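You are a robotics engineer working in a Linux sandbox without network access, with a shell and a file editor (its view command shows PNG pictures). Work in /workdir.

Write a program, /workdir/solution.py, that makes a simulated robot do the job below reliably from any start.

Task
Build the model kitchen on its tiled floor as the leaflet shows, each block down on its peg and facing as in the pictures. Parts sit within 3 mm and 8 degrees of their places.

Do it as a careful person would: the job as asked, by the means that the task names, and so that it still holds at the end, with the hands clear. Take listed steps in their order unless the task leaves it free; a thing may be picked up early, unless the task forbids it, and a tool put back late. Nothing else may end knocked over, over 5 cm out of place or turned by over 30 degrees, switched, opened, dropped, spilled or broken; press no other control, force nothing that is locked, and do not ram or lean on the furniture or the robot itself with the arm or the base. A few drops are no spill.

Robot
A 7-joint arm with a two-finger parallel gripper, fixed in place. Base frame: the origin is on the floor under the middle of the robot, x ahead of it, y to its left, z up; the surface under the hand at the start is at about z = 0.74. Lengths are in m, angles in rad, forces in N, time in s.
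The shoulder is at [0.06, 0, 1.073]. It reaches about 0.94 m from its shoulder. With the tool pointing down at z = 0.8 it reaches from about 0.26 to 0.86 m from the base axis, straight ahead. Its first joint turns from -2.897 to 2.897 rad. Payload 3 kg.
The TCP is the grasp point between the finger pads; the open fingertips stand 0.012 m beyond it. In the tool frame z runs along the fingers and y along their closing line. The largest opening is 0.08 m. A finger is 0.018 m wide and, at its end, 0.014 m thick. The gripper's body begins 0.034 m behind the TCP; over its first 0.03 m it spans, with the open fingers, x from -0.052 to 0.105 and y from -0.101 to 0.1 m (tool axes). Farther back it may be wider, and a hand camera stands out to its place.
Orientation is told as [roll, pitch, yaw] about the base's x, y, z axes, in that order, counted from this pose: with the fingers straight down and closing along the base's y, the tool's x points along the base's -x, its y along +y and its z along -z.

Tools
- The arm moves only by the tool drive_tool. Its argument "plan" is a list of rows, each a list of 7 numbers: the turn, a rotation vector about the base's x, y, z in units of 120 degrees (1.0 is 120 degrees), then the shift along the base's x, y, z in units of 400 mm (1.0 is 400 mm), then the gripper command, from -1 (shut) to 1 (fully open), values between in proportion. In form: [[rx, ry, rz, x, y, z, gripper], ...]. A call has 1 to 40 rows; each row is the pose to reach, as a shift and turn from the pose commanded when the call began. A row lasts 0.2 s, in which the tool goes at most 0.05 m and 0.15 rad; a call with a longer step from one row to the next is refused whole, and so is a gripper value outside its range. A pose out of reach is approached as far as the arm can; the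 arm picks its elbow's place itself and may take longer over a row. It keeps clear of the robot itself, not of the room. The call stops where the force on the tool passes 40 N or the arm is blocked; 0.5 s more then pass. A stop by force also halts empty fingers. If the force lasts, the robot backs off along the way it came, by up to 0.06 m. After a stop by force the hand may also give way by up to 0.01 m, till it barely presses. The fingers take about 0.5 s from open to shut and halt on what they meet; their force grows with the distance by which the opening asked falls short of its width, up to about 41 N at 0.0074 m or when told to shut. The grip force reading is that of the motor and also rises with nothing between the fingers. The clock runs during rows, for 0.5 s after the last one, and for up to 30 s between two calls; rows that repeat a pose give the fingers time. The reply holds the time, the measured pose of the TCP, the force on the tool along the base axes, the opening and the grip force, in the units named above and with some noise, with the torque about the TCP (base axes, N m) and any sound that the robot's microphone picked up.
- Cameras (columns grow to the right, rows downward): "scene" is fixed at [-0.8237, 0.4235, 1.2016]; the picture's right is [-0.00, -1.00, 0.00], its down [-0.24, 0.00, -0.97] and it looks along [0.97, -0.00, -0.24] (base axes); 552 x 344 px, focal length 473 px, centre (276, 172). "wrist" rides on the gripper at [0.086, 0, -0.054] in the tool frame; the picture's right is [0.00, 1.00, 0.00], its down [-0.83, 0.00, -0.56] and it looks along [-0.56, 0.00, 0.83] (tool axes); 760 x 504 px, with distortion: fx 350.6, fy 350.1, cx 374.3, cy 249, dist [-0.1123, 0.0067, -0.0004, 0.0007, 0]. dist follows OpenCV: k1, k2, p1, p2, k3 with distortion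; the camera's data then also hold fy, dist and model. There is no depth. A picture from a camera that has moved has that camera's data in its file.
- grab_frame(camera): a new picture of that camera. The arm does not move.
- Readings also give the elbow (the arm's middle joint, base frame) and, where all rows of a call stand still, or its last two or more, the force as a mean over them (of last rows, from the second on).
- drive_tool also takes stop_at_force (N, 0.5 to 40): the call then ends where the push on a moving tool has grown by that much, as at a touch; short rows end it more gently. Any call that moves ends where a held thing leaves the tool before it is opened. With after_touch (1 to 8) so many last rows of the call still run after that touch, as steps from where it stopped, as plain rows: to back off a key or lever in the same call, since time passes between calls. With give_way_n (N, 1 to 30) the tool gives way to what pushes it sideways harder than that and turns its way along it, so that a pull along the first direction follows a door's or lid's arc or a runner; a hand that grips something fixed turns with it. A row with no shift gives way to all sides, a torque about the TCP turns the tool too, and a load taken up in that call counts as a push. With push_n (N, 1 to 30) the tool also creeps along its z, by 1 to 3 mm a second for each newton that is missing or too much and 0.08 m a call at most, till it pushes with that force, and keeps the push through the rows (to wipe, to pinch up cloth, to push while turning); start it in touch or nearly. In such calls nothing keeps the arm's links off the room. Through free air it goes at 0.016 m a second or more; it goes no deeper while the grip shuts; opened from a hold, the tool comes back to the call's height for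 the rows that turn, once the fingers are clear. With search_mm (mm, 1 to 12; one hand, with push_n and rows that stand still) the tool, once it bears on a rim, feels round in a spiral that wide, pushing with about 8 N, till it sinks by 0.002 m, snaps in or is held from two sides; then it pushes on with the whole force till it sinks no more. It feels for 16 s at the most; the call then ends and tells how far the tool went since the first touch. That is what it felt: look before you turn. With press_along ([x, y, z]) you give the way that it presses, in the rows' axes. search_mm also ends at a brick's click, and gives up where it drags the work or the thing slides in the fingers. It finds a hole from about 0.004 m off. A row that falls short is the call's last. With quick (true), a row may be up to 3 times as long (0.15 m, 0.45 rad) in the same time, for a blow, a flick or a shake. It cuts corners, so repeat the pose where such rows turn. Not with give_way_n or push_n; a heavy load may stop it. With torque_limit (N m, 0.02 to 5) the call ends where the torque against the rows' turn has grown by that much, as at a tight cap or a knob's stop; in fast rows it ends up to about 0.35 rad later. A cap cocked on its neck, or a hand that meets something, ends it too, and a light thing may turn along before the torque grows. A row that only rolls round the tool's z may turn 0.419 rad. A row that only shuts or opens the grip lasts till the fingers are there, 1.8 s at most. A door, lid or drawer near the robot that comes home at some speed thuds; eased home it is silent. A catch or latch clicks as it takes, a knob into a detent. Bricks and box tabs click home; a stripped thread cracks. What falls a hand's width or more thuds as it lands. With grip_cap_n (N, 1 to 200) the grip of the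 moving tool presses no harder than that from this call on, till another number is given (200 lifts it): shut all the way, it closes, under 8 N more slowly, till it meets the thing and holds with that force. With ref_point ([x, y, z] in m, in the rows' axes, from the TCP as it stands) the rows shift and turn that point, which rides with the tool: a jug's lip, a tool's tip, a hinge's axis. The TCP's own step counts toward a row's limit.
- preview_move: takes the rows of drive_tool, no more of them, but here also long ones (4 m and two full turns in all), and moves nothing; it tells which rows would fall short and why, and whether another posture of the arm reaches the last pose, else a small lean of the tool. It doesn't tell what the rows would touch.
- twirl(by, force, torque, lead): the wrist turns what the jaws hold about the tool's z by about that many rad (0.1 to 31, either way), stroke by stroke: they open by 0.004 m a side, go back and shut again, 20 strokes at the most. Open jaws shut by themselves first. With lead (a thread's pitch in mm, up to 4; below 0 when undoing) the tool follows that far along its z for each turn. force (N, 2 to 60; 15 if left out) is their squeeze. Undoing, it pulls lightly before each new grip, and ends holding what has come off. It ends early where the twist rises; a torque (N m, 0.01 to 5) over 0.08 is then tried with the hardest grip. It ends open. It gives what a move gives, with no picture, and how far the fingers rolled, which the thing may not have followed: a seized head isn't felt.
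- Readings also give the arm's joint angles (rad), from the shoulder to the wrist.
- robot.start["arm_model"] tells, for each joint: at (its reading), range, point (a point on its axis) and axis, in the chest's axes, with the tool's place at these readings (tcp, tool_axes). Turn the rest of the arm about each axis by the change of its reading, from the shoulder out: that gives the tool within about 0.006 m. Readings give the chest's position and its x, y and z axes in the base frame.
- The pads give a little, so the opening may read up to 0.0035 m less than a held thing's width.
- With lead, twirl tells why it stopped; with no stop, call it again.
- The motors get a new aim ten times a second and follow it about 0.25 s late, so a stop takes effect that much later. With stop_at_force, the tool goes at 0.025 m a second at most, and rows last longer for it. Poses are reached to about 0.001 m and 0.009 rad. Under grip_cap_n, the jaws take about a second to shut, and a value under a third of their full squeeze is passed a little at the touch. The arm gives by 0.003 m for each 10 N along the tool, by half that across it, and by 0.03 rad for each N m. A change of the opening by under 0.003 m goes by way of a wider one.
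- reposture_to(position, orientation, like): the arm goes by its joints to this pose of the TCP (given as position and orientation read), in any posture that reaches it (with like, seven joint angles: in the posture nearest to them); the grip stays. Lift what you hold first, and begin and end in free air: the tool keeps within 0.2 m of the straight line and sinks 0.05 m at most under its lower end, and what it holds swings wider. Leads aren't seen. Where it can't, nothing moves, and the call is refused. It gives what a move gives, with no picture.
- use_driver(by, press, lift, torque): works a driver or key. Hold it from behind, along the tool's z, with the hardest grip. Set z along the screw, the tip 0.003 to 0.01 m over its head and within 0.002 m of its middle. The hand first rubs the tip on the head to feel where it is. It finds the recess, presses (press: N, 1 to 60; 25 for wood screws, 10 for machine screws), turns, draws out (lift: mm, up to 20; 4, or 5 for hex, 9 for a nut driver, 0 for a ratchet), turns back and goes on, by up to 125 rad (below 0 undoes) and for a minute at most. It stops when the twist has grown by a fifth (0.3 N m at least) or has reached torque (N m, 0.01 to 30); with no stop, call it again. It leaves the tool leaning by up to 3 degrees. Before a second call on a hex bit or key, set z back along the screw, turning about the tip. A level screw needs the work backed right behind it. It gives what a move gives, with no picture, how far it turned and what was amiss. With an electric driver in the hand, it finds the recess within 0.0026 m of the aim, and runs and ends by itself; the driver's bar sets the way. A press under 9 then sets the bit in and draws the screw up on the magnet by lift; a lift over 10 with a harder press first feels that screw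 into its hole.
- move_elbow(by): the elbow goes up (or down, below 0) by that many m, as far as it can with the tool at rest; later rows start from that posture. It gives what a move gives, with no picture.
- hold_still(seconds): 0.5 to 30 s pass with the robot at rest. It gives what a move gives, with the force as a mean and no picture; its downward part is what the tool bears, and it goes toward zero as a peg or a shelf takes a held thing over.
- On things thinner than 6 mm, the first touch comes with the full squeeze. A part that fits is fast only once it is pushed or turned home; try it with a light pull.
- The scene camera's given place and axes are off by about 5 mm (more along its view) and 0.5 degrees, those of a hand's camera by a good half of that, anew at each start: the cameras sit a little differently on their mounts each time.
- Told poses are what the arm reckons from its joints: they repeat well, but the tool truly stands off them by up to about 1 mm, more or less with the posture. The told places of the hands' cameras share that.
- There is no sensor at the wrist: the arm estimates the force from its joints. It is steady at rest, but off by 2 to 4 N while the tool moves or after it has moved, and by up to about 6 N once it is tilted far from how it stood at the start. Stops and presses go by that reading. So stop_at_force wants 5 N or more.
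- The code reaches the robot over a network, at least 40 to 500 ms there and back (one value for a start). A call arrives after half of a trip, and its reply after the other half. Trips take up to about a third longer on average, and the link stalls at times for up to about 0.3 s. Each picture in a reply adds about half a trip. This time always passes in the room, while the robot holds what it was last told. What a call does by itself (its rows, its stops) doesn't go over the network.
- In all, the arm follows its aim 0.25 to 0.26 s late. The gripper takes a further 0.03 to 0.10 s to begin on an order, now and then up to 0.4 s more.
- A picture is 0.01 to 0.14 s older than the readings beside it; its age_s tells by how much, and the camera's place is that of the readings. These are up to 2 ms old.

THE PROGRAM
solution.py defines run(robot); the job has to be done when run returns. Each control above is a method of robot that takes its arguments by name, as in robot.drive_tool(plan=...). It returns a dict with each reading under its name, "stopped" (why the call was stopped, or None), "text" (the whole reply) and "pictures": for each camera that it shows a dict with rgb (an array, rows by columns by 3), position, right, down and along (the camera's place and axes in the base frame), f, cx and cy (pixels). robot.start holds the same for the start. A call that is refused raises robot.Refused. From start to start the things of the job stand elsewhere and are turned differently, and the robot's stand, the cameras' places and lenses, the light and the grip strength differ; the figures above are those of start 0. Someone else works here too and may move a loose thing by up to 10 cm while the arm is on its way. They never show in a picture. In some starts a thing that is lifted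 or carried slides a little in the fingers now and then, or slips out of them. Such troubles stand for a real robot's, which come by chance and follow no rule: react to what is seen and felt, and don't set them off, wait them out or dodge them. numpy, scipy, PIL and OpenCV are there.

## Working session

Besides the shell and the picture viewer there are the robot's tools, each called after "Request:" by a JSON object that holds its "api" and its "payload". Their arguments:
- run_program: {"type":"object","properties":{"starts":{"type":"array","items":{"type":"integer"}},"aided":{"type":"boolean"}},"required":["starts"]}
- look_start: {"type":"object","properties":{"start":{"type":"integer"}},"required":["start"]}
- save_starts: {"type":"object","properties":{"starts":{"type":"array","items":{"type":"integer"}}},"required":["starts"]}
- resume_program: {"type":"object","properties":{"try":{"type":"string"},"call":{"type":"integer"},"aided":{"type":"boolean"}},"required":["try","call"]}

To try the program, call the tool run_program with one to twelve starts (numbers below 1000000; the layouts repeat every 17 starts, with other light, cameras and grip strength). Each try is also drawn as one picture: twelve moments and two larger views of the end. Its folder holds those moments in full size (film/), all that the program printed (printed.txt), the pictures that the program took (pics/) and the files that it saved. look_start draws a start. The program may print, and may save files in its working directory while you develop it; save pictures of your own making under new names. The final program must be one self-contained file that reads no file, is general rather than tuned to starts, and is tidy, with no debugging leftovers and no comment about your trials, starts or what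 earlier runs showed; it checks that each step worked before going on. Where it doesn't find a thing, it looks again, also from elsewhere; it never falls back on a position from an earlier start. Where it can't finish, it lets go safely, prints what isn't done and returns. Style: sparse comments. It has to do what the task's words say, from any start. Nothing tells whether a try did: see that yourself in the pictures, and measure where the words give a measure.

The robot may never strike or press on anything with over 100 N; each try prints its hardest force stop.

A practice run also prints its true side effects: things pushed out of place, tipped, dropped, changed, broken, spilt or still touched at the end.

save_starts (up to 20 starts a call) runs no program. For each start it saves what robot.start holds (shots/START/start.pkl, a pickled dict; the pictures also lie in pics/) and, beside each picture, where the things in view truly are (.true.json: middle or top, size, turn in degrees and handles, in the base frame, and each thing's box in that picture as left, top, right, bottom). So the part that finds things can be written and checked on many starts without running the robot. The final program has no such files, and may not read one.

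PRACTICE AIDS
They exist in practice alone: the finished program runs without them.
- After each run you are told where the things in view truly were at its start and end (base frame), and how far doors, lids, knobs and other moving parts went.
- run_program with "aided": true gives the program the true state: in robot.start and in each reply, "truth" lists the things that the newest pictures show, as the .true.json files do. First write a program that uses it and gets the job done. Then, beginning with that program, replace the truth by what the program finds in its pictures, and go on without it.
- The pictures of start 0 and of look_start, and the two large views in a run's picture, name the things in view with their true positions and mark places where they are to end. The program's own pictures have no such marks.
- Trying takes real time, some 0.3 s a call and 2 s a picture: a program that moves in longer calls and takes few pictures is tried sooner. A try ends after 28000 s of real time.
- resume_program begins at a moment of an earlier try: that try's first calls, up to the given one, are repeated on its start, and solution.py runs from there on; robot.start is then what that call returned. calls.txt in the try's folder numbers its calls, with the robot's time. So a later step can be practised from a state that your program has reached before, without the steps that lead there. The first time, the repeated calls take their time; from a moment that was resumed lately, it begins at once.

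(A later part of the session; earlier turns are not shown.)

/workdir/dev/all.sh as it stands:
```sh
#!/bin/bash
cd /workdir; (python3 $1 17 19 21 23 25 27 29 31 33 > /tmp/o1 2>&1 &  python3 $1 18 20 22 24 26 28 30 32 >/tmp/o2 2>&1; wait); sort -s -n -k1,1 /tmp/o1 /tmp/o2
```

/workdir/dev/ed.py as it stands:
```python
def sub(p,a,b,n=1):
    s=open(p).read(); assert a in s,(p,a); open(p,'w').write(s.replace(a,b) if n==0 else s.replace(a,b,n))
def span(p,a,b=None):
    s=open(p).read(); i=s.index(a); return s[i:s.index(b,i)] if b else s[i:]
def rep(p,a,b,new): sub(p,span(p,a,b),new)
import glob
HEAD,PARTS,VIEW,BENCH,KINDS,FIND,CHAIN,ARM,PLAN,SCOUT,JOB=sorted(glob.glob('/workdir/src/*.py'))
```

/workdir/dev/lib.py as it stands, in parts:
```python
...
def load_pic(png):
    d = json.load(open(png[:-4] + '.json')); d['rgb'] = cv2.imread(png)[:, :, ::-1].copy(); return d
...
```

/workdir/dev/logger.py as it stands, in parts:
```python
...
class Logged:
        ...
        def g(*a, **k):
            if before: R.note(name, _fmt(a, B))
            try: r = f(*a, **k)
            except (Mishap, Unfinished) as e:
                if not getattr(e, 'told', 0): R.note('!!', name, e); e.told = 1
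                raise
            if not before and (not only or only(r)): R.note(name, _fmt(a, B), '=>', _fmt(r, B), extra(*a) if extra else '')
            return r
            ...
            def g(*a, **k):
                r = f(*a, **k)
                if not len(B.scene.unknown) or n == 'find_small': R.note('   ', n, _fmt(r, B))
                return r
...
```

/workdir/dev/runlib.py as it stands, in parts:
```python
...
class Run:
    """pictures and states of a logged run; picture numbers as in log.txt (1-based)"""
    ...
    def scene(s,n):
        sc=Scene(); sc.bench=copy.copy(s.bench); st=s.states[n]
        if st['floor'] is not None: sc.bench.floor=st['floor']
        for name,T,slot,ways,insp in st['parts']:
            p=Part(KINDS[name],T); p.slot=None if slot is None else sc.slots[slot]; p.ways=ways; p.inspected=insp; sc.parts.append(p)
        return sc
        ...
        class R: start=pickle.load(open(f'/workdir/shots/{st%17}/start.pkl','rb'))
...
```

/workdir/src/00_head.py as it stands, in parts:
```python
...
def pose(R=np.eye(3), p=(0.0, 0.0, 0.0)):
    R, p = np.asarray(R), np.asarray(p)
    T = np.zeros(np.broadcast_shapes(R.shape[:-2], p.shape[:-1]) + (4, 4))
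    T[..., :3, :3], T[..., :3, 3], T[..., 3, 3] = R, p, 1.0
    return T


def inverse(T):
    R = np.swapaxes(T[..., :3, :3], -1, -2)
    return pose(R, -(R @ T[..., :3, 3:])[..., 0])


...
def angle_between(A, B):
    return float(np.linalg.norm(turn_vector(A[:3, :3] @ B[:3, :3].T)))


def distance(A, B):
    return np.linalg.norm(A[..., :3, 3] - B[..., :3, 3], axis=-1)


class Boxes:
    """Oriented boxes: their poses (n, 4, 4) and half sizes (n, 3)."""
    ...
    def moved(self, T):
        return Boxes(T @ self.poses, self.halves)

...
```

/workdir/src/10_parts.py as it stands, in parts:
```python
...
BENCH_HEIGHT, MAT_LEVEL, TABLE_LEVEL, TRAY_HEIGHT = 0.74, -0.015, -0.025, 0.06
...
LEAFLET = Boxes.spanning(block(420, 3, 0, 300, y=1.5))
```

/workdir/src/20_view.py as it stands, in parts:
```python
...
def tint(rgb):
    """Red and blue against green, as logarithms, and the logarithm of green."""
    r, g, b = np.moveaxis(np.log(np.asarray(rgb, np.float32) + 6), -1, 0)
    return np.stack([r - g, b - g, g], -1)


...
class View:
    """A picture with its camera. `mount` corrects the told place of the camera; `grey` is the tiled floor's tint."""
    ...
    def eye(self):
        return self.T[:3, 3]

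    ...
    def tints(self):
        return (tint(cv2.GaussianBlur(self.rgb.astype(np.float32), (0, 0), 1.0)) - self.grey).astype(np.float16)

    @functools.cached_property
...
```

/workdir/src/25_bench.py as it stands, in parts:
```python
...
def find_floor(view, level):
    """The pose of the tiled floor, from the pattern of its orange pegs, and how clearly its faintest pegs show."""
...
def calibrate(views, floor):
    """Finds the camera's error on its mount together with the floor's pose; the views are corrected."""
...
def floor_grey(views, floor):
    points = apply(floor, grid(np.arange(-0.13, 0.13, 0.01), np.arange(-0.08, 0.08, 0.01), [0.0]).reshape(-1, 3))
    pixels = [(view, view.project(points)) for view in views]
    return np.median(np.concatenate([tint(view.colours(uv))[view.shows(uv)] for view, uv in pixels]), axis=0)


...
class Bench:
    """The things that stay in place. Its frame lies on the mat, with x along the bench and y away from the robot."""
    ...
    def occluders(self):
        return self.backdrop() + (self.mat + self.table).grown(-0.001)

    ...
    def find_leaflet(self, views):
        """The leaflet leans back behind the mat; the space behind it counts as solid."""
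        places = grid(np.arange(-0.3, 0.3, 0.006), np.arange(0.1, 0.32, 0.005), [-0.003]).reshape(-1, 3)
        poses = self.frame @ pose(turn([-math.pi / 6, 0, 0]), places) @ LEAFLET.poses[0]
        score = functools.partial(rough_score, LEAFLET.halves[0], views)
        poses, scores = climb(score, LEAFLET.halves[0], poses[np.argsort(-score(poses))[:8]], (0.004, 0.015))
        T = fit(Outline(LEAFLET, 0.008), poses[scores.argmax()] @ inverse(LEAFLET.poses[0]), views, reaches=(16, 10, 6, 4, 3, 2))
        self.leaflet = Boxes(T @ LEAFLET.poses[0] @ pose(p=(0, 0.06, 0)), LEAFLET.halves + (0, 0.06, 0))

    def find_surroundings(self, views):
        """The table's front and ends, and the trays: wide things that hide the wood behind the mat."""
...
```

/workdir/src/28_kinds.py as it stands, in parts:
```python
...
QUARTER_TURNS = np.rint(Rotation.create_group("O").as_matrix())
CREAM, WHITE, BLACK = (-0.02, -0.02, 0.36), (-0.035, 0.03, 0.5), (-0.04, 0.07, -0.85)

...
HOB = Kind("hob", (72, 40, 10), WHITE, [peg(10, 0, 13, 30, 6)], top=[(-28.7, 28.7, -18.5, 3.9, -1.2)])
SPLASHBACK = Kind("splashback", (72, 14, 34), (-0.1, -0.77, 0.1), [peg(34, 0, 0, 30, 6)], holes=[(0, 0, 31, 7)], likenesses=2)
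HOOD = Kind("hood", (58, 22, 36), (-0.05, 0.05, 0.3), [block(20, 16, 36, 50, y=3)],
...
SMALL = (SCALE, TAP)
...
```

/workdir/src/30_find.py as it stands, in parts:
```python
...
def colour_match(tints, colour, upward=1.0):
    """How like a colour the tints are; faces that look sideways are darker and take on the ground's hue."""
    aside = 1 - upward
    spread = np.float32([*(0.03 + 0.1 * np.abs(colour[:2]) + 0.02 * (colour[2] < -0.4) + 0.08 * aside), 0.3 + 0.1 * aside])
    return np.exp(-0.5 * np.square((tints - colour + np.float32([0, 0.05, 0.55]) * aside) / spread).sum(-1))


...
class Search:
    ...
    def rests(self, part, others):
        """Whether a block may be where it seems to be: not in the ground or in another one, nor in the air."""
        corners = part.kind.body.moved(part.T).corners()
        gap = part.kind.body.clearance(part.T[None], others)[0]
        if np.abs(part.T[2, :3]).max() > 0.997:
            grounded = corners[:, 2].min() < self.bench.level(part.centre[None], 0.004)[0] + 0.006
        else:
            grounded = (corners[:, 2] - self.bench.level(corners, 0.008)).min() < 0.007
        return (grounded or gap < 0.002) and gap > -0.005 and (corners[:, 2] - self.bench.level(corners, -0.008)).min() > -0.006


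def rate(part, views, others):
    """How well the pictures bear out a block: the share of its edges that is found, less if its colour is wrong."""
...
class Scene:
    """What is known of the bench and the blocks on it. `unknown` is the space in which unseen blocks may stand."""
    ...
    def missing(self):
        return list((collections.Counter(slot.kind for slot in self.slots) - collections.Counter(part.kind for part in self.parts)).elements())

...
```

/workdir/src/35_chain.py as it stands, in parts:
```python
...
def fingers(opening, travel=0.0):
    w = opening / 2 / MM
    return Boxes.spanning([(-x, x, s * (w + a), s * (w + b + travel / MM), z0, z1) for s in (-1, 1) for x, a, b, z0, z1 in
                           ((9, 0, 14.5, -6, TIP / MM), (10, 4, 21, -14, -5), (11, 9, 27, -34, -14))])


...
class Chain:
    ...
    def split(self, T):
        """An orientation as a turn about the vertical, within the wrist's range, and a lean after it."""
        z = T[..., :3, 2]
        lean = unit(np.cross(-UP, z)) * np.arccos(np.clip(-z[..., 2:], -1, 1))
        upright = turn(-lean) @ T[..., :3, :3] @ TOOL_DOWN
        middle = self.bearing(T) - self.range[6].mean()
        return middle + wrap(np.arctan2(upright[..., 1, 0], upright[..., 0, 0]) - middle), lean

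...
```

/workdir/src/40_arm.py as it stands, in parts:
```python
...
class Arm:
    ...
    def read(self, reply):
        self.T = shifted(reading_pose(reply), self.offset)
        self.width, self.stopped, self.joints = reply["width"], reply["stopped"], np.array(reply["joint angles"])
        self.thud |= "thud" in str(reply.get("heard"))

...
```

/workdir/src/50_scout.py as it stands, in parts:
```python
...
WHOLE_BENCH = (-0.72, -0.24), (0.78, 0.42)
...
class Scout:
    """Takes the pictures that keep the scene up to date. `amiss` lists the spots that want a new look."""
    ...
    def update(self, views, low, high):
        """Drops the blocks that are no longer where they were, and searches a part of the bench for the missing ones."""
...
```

View /workdir/pics/a.png

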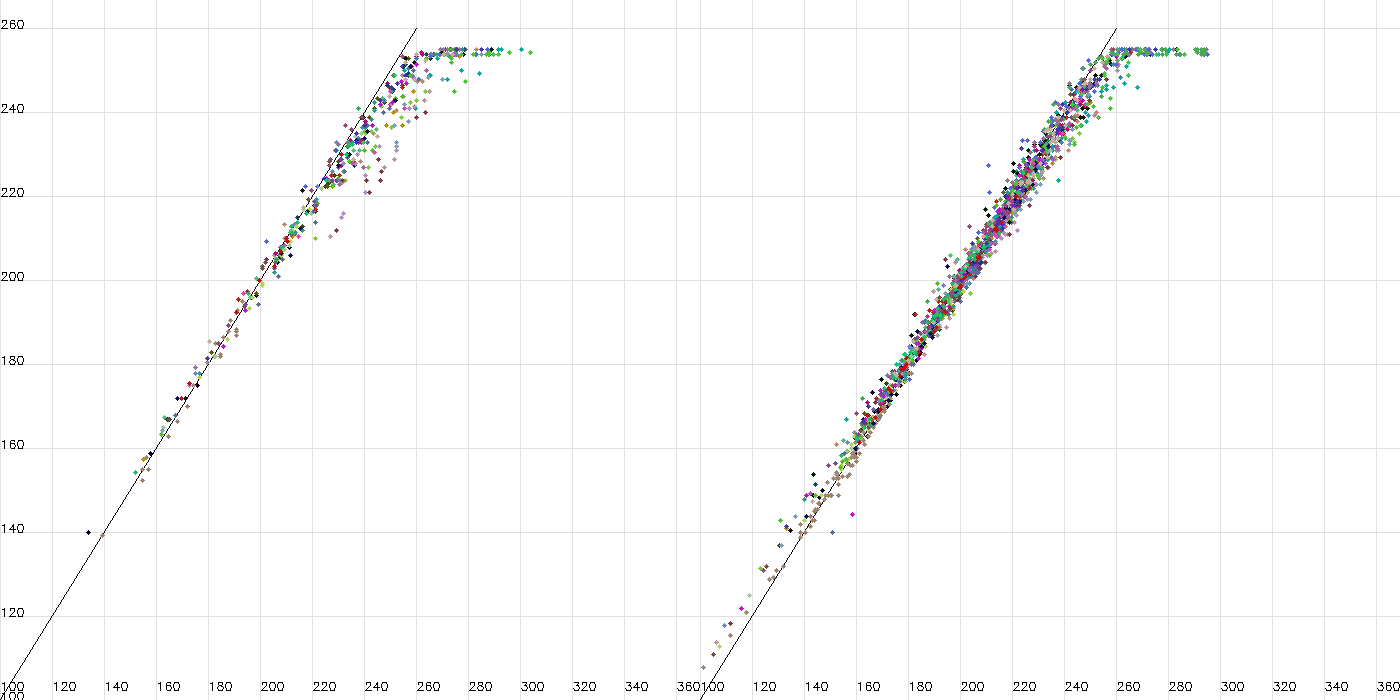

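```bash
cd /workdir; sed -n 12,40p dev/lib.py; cat dev/small.py | head -30
```

```text
    ims = list(ims)
    while len(ims) % w: ims.append(np.zeros_like(ims[0]))
    return np.vstack([np.hstack(ims[i:i + w]) for i in range(0, len(ims), w)])
def save(im, name='a'): cv2.imwrite(f'/workdir/pics/{name}.png', im[:, :, ::-1] if im.ndim == 3 else im)
def rectify(view, T, xr, yr, res):
    U, V = np.meshgrid(np.arange(xr[0], xr[1], res), np.arange(yr[1], yr[0], -res))
    uv = view.project(apply(T, np.stack([U, V, 0 * U], -1))).astype(np.float32)
    return cv2.remap(view.rgb, uv, None, cv2.INTER_CUBIC)
def zoom(view, p, half, n=300, pts=None):
    c = view.project(np.array(p)); s = n / (2 * half * 350 / np.linalg.norm(p - view.eye))
    M = np.array([[-s, 0, n / 2 + s * c[0]], [0, -s, n / 2 + s * c[1]]])
    im = cv2.warpAffine(view.rgb, M, (n, n), flags=cv2.INTER_CUBIC)
    if pts is not None and len(pts):
        for q in view.project(pts) @ M[:, :2].T + M[:, 2]: cv2.circle(im, (int(q[0] + .5), int(q[1] + .5)), 1, (255, 0, 0), -1)
    return im
def mount_of(x): return pose(turn(x[:3]), x[3:6])

CAMERA = pose(Rotation.from_matrix([[0, -0.8265, -0.5629], [1, 0, 0], [0, -0.5629, 0.8265]]).as_matrix(), (0.0864, 0, -0.0545))
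def blind(w=.08): return fingers(w).moved(inverse(CAMERA))

def survey(s):
    d = glob.glob(f'/workdir/runs/01[12]_start{s}')[-1 if s != 18 else 0]
    if s == 18: d = '/workdir/runs/012_start18'
    log = pickle.load(open(d + '/log.pkl', 'rb'))
    log['views'] = [View(p, log['mount'], blind()) for p in run_pics(d.split('/')[-1])][-18:]
    return log
NAMES={'wide':'wide drawer','hob':'hob','splashback':'splashback','cooker':'hood','low':'low drawer','double':'oven','coffee':'coffee machine','top':'cupboard','larder':'larder','fridge':'fridge','island':'island unit'}
def kind_of(t):
    n=t['name'].split(); return NAMES.get(n[1] if n[0]=='tall' else n[0])
exec(open('dev/det.py').read().split("if __name__")[0])
for s in map(int,sys.argv[1:]):
    b,V=bench_of(s); parts=[Part(KINDS[n],T) for n,T in pickle.load(open(f'/tmp/ori{s}.pkl','rb')) if KINDS[n] not in SMALL]; o=[]; ims=[]
    for kind in SMALL:
        spots=leftovers(b,V,parts,*WHOLE_BENCH,.012)
        fits=sorted([find_small(kind,sp,b,V,parts) for sp in spots[:6]],key=lambda p:-p[0]); p=fits[0][1]; parts.append(p)
        L=inverse(b.frame)@p.T
        o.append(f"{kind.name} {' '.join('%.2f'%f[0] for f in fits)} {np.round(L[:3,3]*1000)} t{math.degrees(math.acos(L[2,2])):.0f}")
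        v=nearest_views(V,p.centre,2)
        ims+=[zoom(w,p.centre,.03,105,apply(p.T,kind.outline.points[kind.outline.visible(w,p.T)[0]])[::3] if k else None) for w,k in ((v[0],0),(v[0],1),(v[1],0))]
    print(s,' | '.join(o),flush=True)
    pickle.dump([(p.kind.name,p.T) for p in parts],open(f'/tmp/ori{s}.pkl','wb')); pickle.dump(ims,open(f'/tmp/ims{s}.pkl','wb'))
```

```bash
cd /workdir; cat > dev/stress.py <<'EOF'
exec(open('dev/runlib.py').read())
RUNS={int(n.split('start')[1])%17:n for n in ['033_start%d'%s for s in (68,70,71,72,74,76,77,78,79,80,81)]+['024_start%d'%s for s in (52,56,58,65,66,67)]}
CAMS=dict(hot=(.21,-.21,172),dark=(.02,-.05,72),same=None,cold=(-.02,-.02,175))
cam=CAMS[os.environ.get('CAM','hot')]
for s in map(int,sys.argv[1:]):
    t0=time.time(); R=Run(RUNS[s%17]); g=R.L['grey']; gain=np.ones(3)
    if cam:
        G=np.exp(g[2]); gain=((cam[2]+6)*np.exp([cam[0],0,cam[1]])-6)/(G*np.exp([g[0],0,g[1]])-6)
    def view(n):
        p=load_pic(R.files[n-1]); p['rgb']=np.uint8(np.clip(p['rgb']*gain+np.random.default_rng(n).normal(0,2,p['rgb'].shape),0,255))
        return View(p,np.eye(4),fingers(R.states[n]['width']).moved(inverse(R.L['camera'])))
    k=next(n for n in R.states if R.states[n]['floor'] is not None)-5
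    floor,clarity=find_floor(view(k),BENCH_HEIGHT-TABLE_LEVEL); V=[view(n) for n in range(k+1,k+5)]
    floor,mount=calibrate(V,floor); grey=floor_grey(V,floor); V+=[view(n) for n in range(k+5,k+19)]
    for v in V: v.grey=grey; v.T=v.told@mount
    sc=Scene(); sc.bench=b=Bench(V[:4],floor,np.array([.06,0,1.07])); b.find_leaflet(V); b.find_surroundings(V)
    S=Scout(None,sc); S.surveys=1; S.update(V,*WHOLE_BENCH)
    n=next((n for n in range(19,min(60,len(R.states))) if len(R.states[n]['parts'])>=19),None) or 33; ref=R.scene(n).parts
    bad=[f'{p.kind.name}' for p in sc.parts if min([np.linalg.norm(p.centre-q.centre) for q in ref if q.kind is p.kind]+[1])>.008]
    low=sorted((round(float(rate(p,V,sc.occluders(p))),2),p.kind.name[:9]) for p in sc.parts if p.kind not in SMALL)[:3]
    print(s%17,f'{time.time()-t0:.0f}s clarity {clarity:.2f} floor {distance(floor,R.states[k+5]["floor"])*1000:.1f} frame {distance(b.frame,R.bench.frame)*1000:.0f} trays {len(b.trays)} missing',[k.name for k in sc.missing()],'odd',bad,low,flush=True)
EOF
cp -r src /tmp/src_leaf; (time CAM=hot dev/all.sh dev/stress.py) 2>&1 | cut -c1-220
```

```text
Still running in the background as job /tmp/bash_jobs.1000/e7ebe0e686f2 (pid 12462).
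```

```bash
cat /tmp/bash_jobs.1000/e7ebe0e686f2/stdout
```

```text
0 91s clarity 0.34 floor 0.0 frame 0 trays 1 missing ['wide drawer', 'low drawer', 'low drawer', 'hob', 'oven', 'cupboard', 'cupboard', 'larder', 'island top'] odd [] [(0.65, 'splashbac'), (0.68, 'hood'), (0.69, 'island 
1 85s clarity 0.25 floor 0.1 frame 0 trays 1 missing ['wide drawer', 'low drawer', 'low drawer', 'hob', 'cupboard', 'cupboard', 'larder', 'larder', 'island top'] odd [] [(0.62, 'hood'), (0.67, 'island un'), (0.72, 'islan
2 95s clarity 0.15 floor 0.0 frame 0 trays 1 missing ['wide drawer', 'low drawer', 'low drawer', 'hob', 'cupboard', 'cupboard', 'larder', 'larder', 'island top'] odd [] [(0.68, 'oven'), (0.71, 'hood'), (0.72, 'island un'
3 108s clarity 0.19 floor 0.0 frame 0 trays 1 missing ['wide drawer', 'low drawer', 'low drawer', 'hob', 'oven', 'cupboard', 'cupboard', 'larder', 'larder', 'island top'] odd [] [(0.62, 'hood'), (0.75, 'fridge'), (0.76, 
4 77s clarity 0.26 floor 0.1 frame 0 trays 2 missing ['wide drawer', 'low drawer', 'low drawer', 'hob', 'cupboard', 'cupboard', 'larder', 'island top'] odd [] [(0.63, 'oven'), (0.71, 'hood'), (0.77, 'larder')]
5 86s clarity 0.24 floor 0.0 frame 0 trays 1 missing ['wide drawer', 'low drawer', 'low drawer', 'hob', 'cupboard', 'cupboard', 'larder', 'larder', 'island top'] odd [] [(0.64, 'hood'), (0.65, 'island un'), (0.75, 'islan
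6 71s clarity 0.39 floor 0.0 frame 0 trays 2 missing ['wide drawer', 'low drawer', 'low drawer', 'hob', 'larder', 'larder', 'island top'] odd [] [(0.73, 'hood'), (0.77, 'cupboard'), (0.78, 'oven')]
7 85s clarity 0.26 floor 0.0 frame 0 trays 2 missing ['wide drawer', 'low drawer', 'low drawer', 'hob', 'cupboard', 'larder', 'island top'] odd [] [(0.72, 'hood'), (0.74, 'fridge'), (0.75, 'island un')]
8 98s clarity 0.31 floor 0.0 frame 0 trays 1 missing ['wide drawer', 'low drawer', 'low drawer', 'hob', 'cupboard', 'cupboard', 'larder', 'larder', 'island top'] odd [] [(0.66, 'hood'), (0.7, 'island un'), (0.72, 'oven')
9 97s clarity 0.22 floor 0.0 frame 0 trays 1 missing ['wide drawer', 'low drawer', 'low drawer', 'hob', 'cupboard', 'cupboard', 'larder', 'island top'] odd [] [(0.73, 'island un'), (0.73, 'island un'), (0.74, 'hood')]
10 104s clarity 0.23 floor 0.0 frame 0 trays 1 missing ['wide drawer', 'low drawer', 'low drawer', 'hob', 'cupboard', 'cupboard', 'larder', 'larder', 'island top'] odd [] [(0.67, 'hood'), (0.75, 'oven'), (0.76, 'island u
11 111s clarity 0.19 floor 0.0 frame 0 trays 1 missing ['wide drawer', 'low drawer', 'low drawer', 'hob', 'cupboard', 'larder', 'larder', 'island top'] odd ['cupboard'] [(0.54, 'cupboard'), (0.72, 'oven'), (0.73, 'island
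12 97s clarity 0.22 floor 0.0 frame 0 trays 2 missing ['wide drawer', 'low drawer', 'low drawer', 'hob', 'hood', 'cupboard', 'cupboard', 'larder', 'larder', 'island top'] odd [] [(0.73, 'island un'), (0.79, 'fridge'), (0
13 86s clarity 0.31 floor 0.0 frame 0 trays 2 missing ['low drawer', 'low drawer', 'hob', 'oven', 'cupboard', 'cupboard', 'larder', 'larder', 'island top'] odd [] [(0.75, 'island un'), (0.76, 'coffee ma'), (0.76, 'fridge
14 94s clarity 0.41 floor 0.1 frame 0 trays 2 missing ['wide drawer', 'low drawer', 'hob', 'cupboard', 'cupboard', 'larder', 'larder', 'island top'] odd [] [(0.72, 'island un'), (0.73, 'low drawe'), (0.74, 'hood')]
15 78s clarity 0.33 floor 0.0 frame 0 trays 1 missing ['wide drawer', 'low drawer', 'low drawer', 'hob', 'cupboard', 'cupboard', 'island top'] odd [] [(0.71, 'oven'), (0.73, 'hood'), (0.8, 'coffee ma')]
16 93s clarity 0.24 floor 0.0 frame 0 trays 2 missing ['wide drawer', 'low drawer', 'low drawer', 'hob', 'hood', 'cupboard', 'cupboard', 'larder', 'island top'] odd [] [(0.53, 'island un'), (0.69, 'island un'), (0.77, 'i

real	13m40.867s
user	25m41.034s
sys	0m2.449s
```

```bash
cd /workdir; python3 - <<'EOF'
exec(open('dev/ed.py').read())
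sub(VIEW,'''        return (tint(cv2.GaussianBlur(self.rgb.astype(np.float32), (0, 0), 1.0)) - self.grey).astype(np.float16)
''','''        """The tints against the floor's; overexposed green is made up from blue, and red from both."""
        rgb = cv2.GaussianBlur(self.rgb.astype(np.float32), (0, 0), 1.0)
        tints = tint(rgb) - self.grey
        tints -= (np.maximum(tints[..., 1] - 0.01, 0) * (rgb[..., 1] > 246))[..., None] * np.float32([1, 1, -1])
        tints[..., 0] = np.where(rgb[..., 0] > 246, np.maximum(tints[..., 0], -0.03 - 0.5 * tints[..., 1]), tints[..., 0])
        return tints.astype(np.float16)
''')
sub(KINDS,"(-0.035, 0.03, 0.5)","(-0.045, 0.04, 0.52)")
sub(KINDS,"(-0.1, -0.77, 0.1)","(-0.09, -0.71, 0.1)")
sub(FIND,"0.02 * (colour[2] < -0.4)","0.02 * (abs(colour[2]) > 0.4)")
sub(BENCH,"Boxes(T @ LEAFLET.poses[0] @ pose(p=(0, 0.06, 0)), LEAFLET.halves + (0, 0.06, 0))","Boxes(T @ LEAFLET.poses[0] @ pose(p=(0, 0.12, 0)), LEAFLET.halves + (0, 0.12, 0))")
sub(FIND,"and gap > -0.005 and","and gap > -0.006 and")
EOF
(CAM=hot python3 dev/stress.py 2 3 > /tmp/o1 2>&1 & CAM=hot python3 dev/stress.py 11 12 >/tmp/o2 2>&1; wait); cat /tmp/o1 /tmp/o2 | cut -c1-250
```

```text
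2 38s clarity 0.15 floor 0.0 frame 0 trays 2 missing [] odd [] [(0.68, 'oven'), (0.7, 'hob'), (0.73, 'hood')]
3 47s clarity 0.19 floor 0.0 frame 0 trays 2 missing [] odd [] [(0.68, 'splashbac'), (0.73, 'hob'), (0.73, 'oven')]
11 56s clarity 0.19 floor 0.0 frame 0 trays 2 missing [] odd [] [(0.59, 'island to'), (0.66, 'larder'), (0.72, 'cupboard')]
12 49s clarity 0.22 floor 0.0 frame 0 trays 2 missing [] odd [] [(0.7, 'splashbac'), (0.72, 'hob'), (0.74, 'hood')]
```

```bash
cd /workdir; cat > /tmp/ff.py <<'EOF'
exec(open('dev/runlib.py').read())
for name in ('033_start70','033_start71','033_start68','033_start81','024_start63'):
    R=Run(name); o=[]
    for n in [1]+list(range(7,20)):
        f,c=find_floor(R.view(n),.765); ok=distance(f,R.states[20]['floor'])<.012 and angle_between(f,R.states[20]['floor'])<.1
        o.append(f"{c:.2f}{'+' if ok else '-'}")
    print(name,*o)
EOF
python3 /tmp/ff.py
```

```text
033_start70 0.31+ 0.00+ 0.00- 0.40+ 0.00- 0.00+ 0.00- 0.40+ 0.00- 0.41+ 0.00- 0.00+ 0.00- 0.42+
033_start71 0.42+ 0.00+ 0.00- 0.00+ 0.00- 0.00+ 0.00- 0.44+ 0.00- 0.39+ 0.00- 0.00+ 0.00- 0.42+
033_start68 0.42+ 0.00+ 0.00- 0.42+ 0.00- 0.00+ 0.00- 0.42+ 0.00- 0.02+ 0.00- 0.00+ 0.00+ 0.43+
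033_start81 0.43+ 0.00+ 0.00- 0.00+ 0.00- 0.00+ 0.00- 0.44+ 0.00- 0.04+ 0.00- 0.00+ 0.00- 0.44+
024_start63 0.44+ 0.00+ 0.00- 0.42+ 0.00- 0.00+ 0.00+ 0.42+ 0.00- 0.43+ 0.00- 0.00+ 0.00- 0.43+
```

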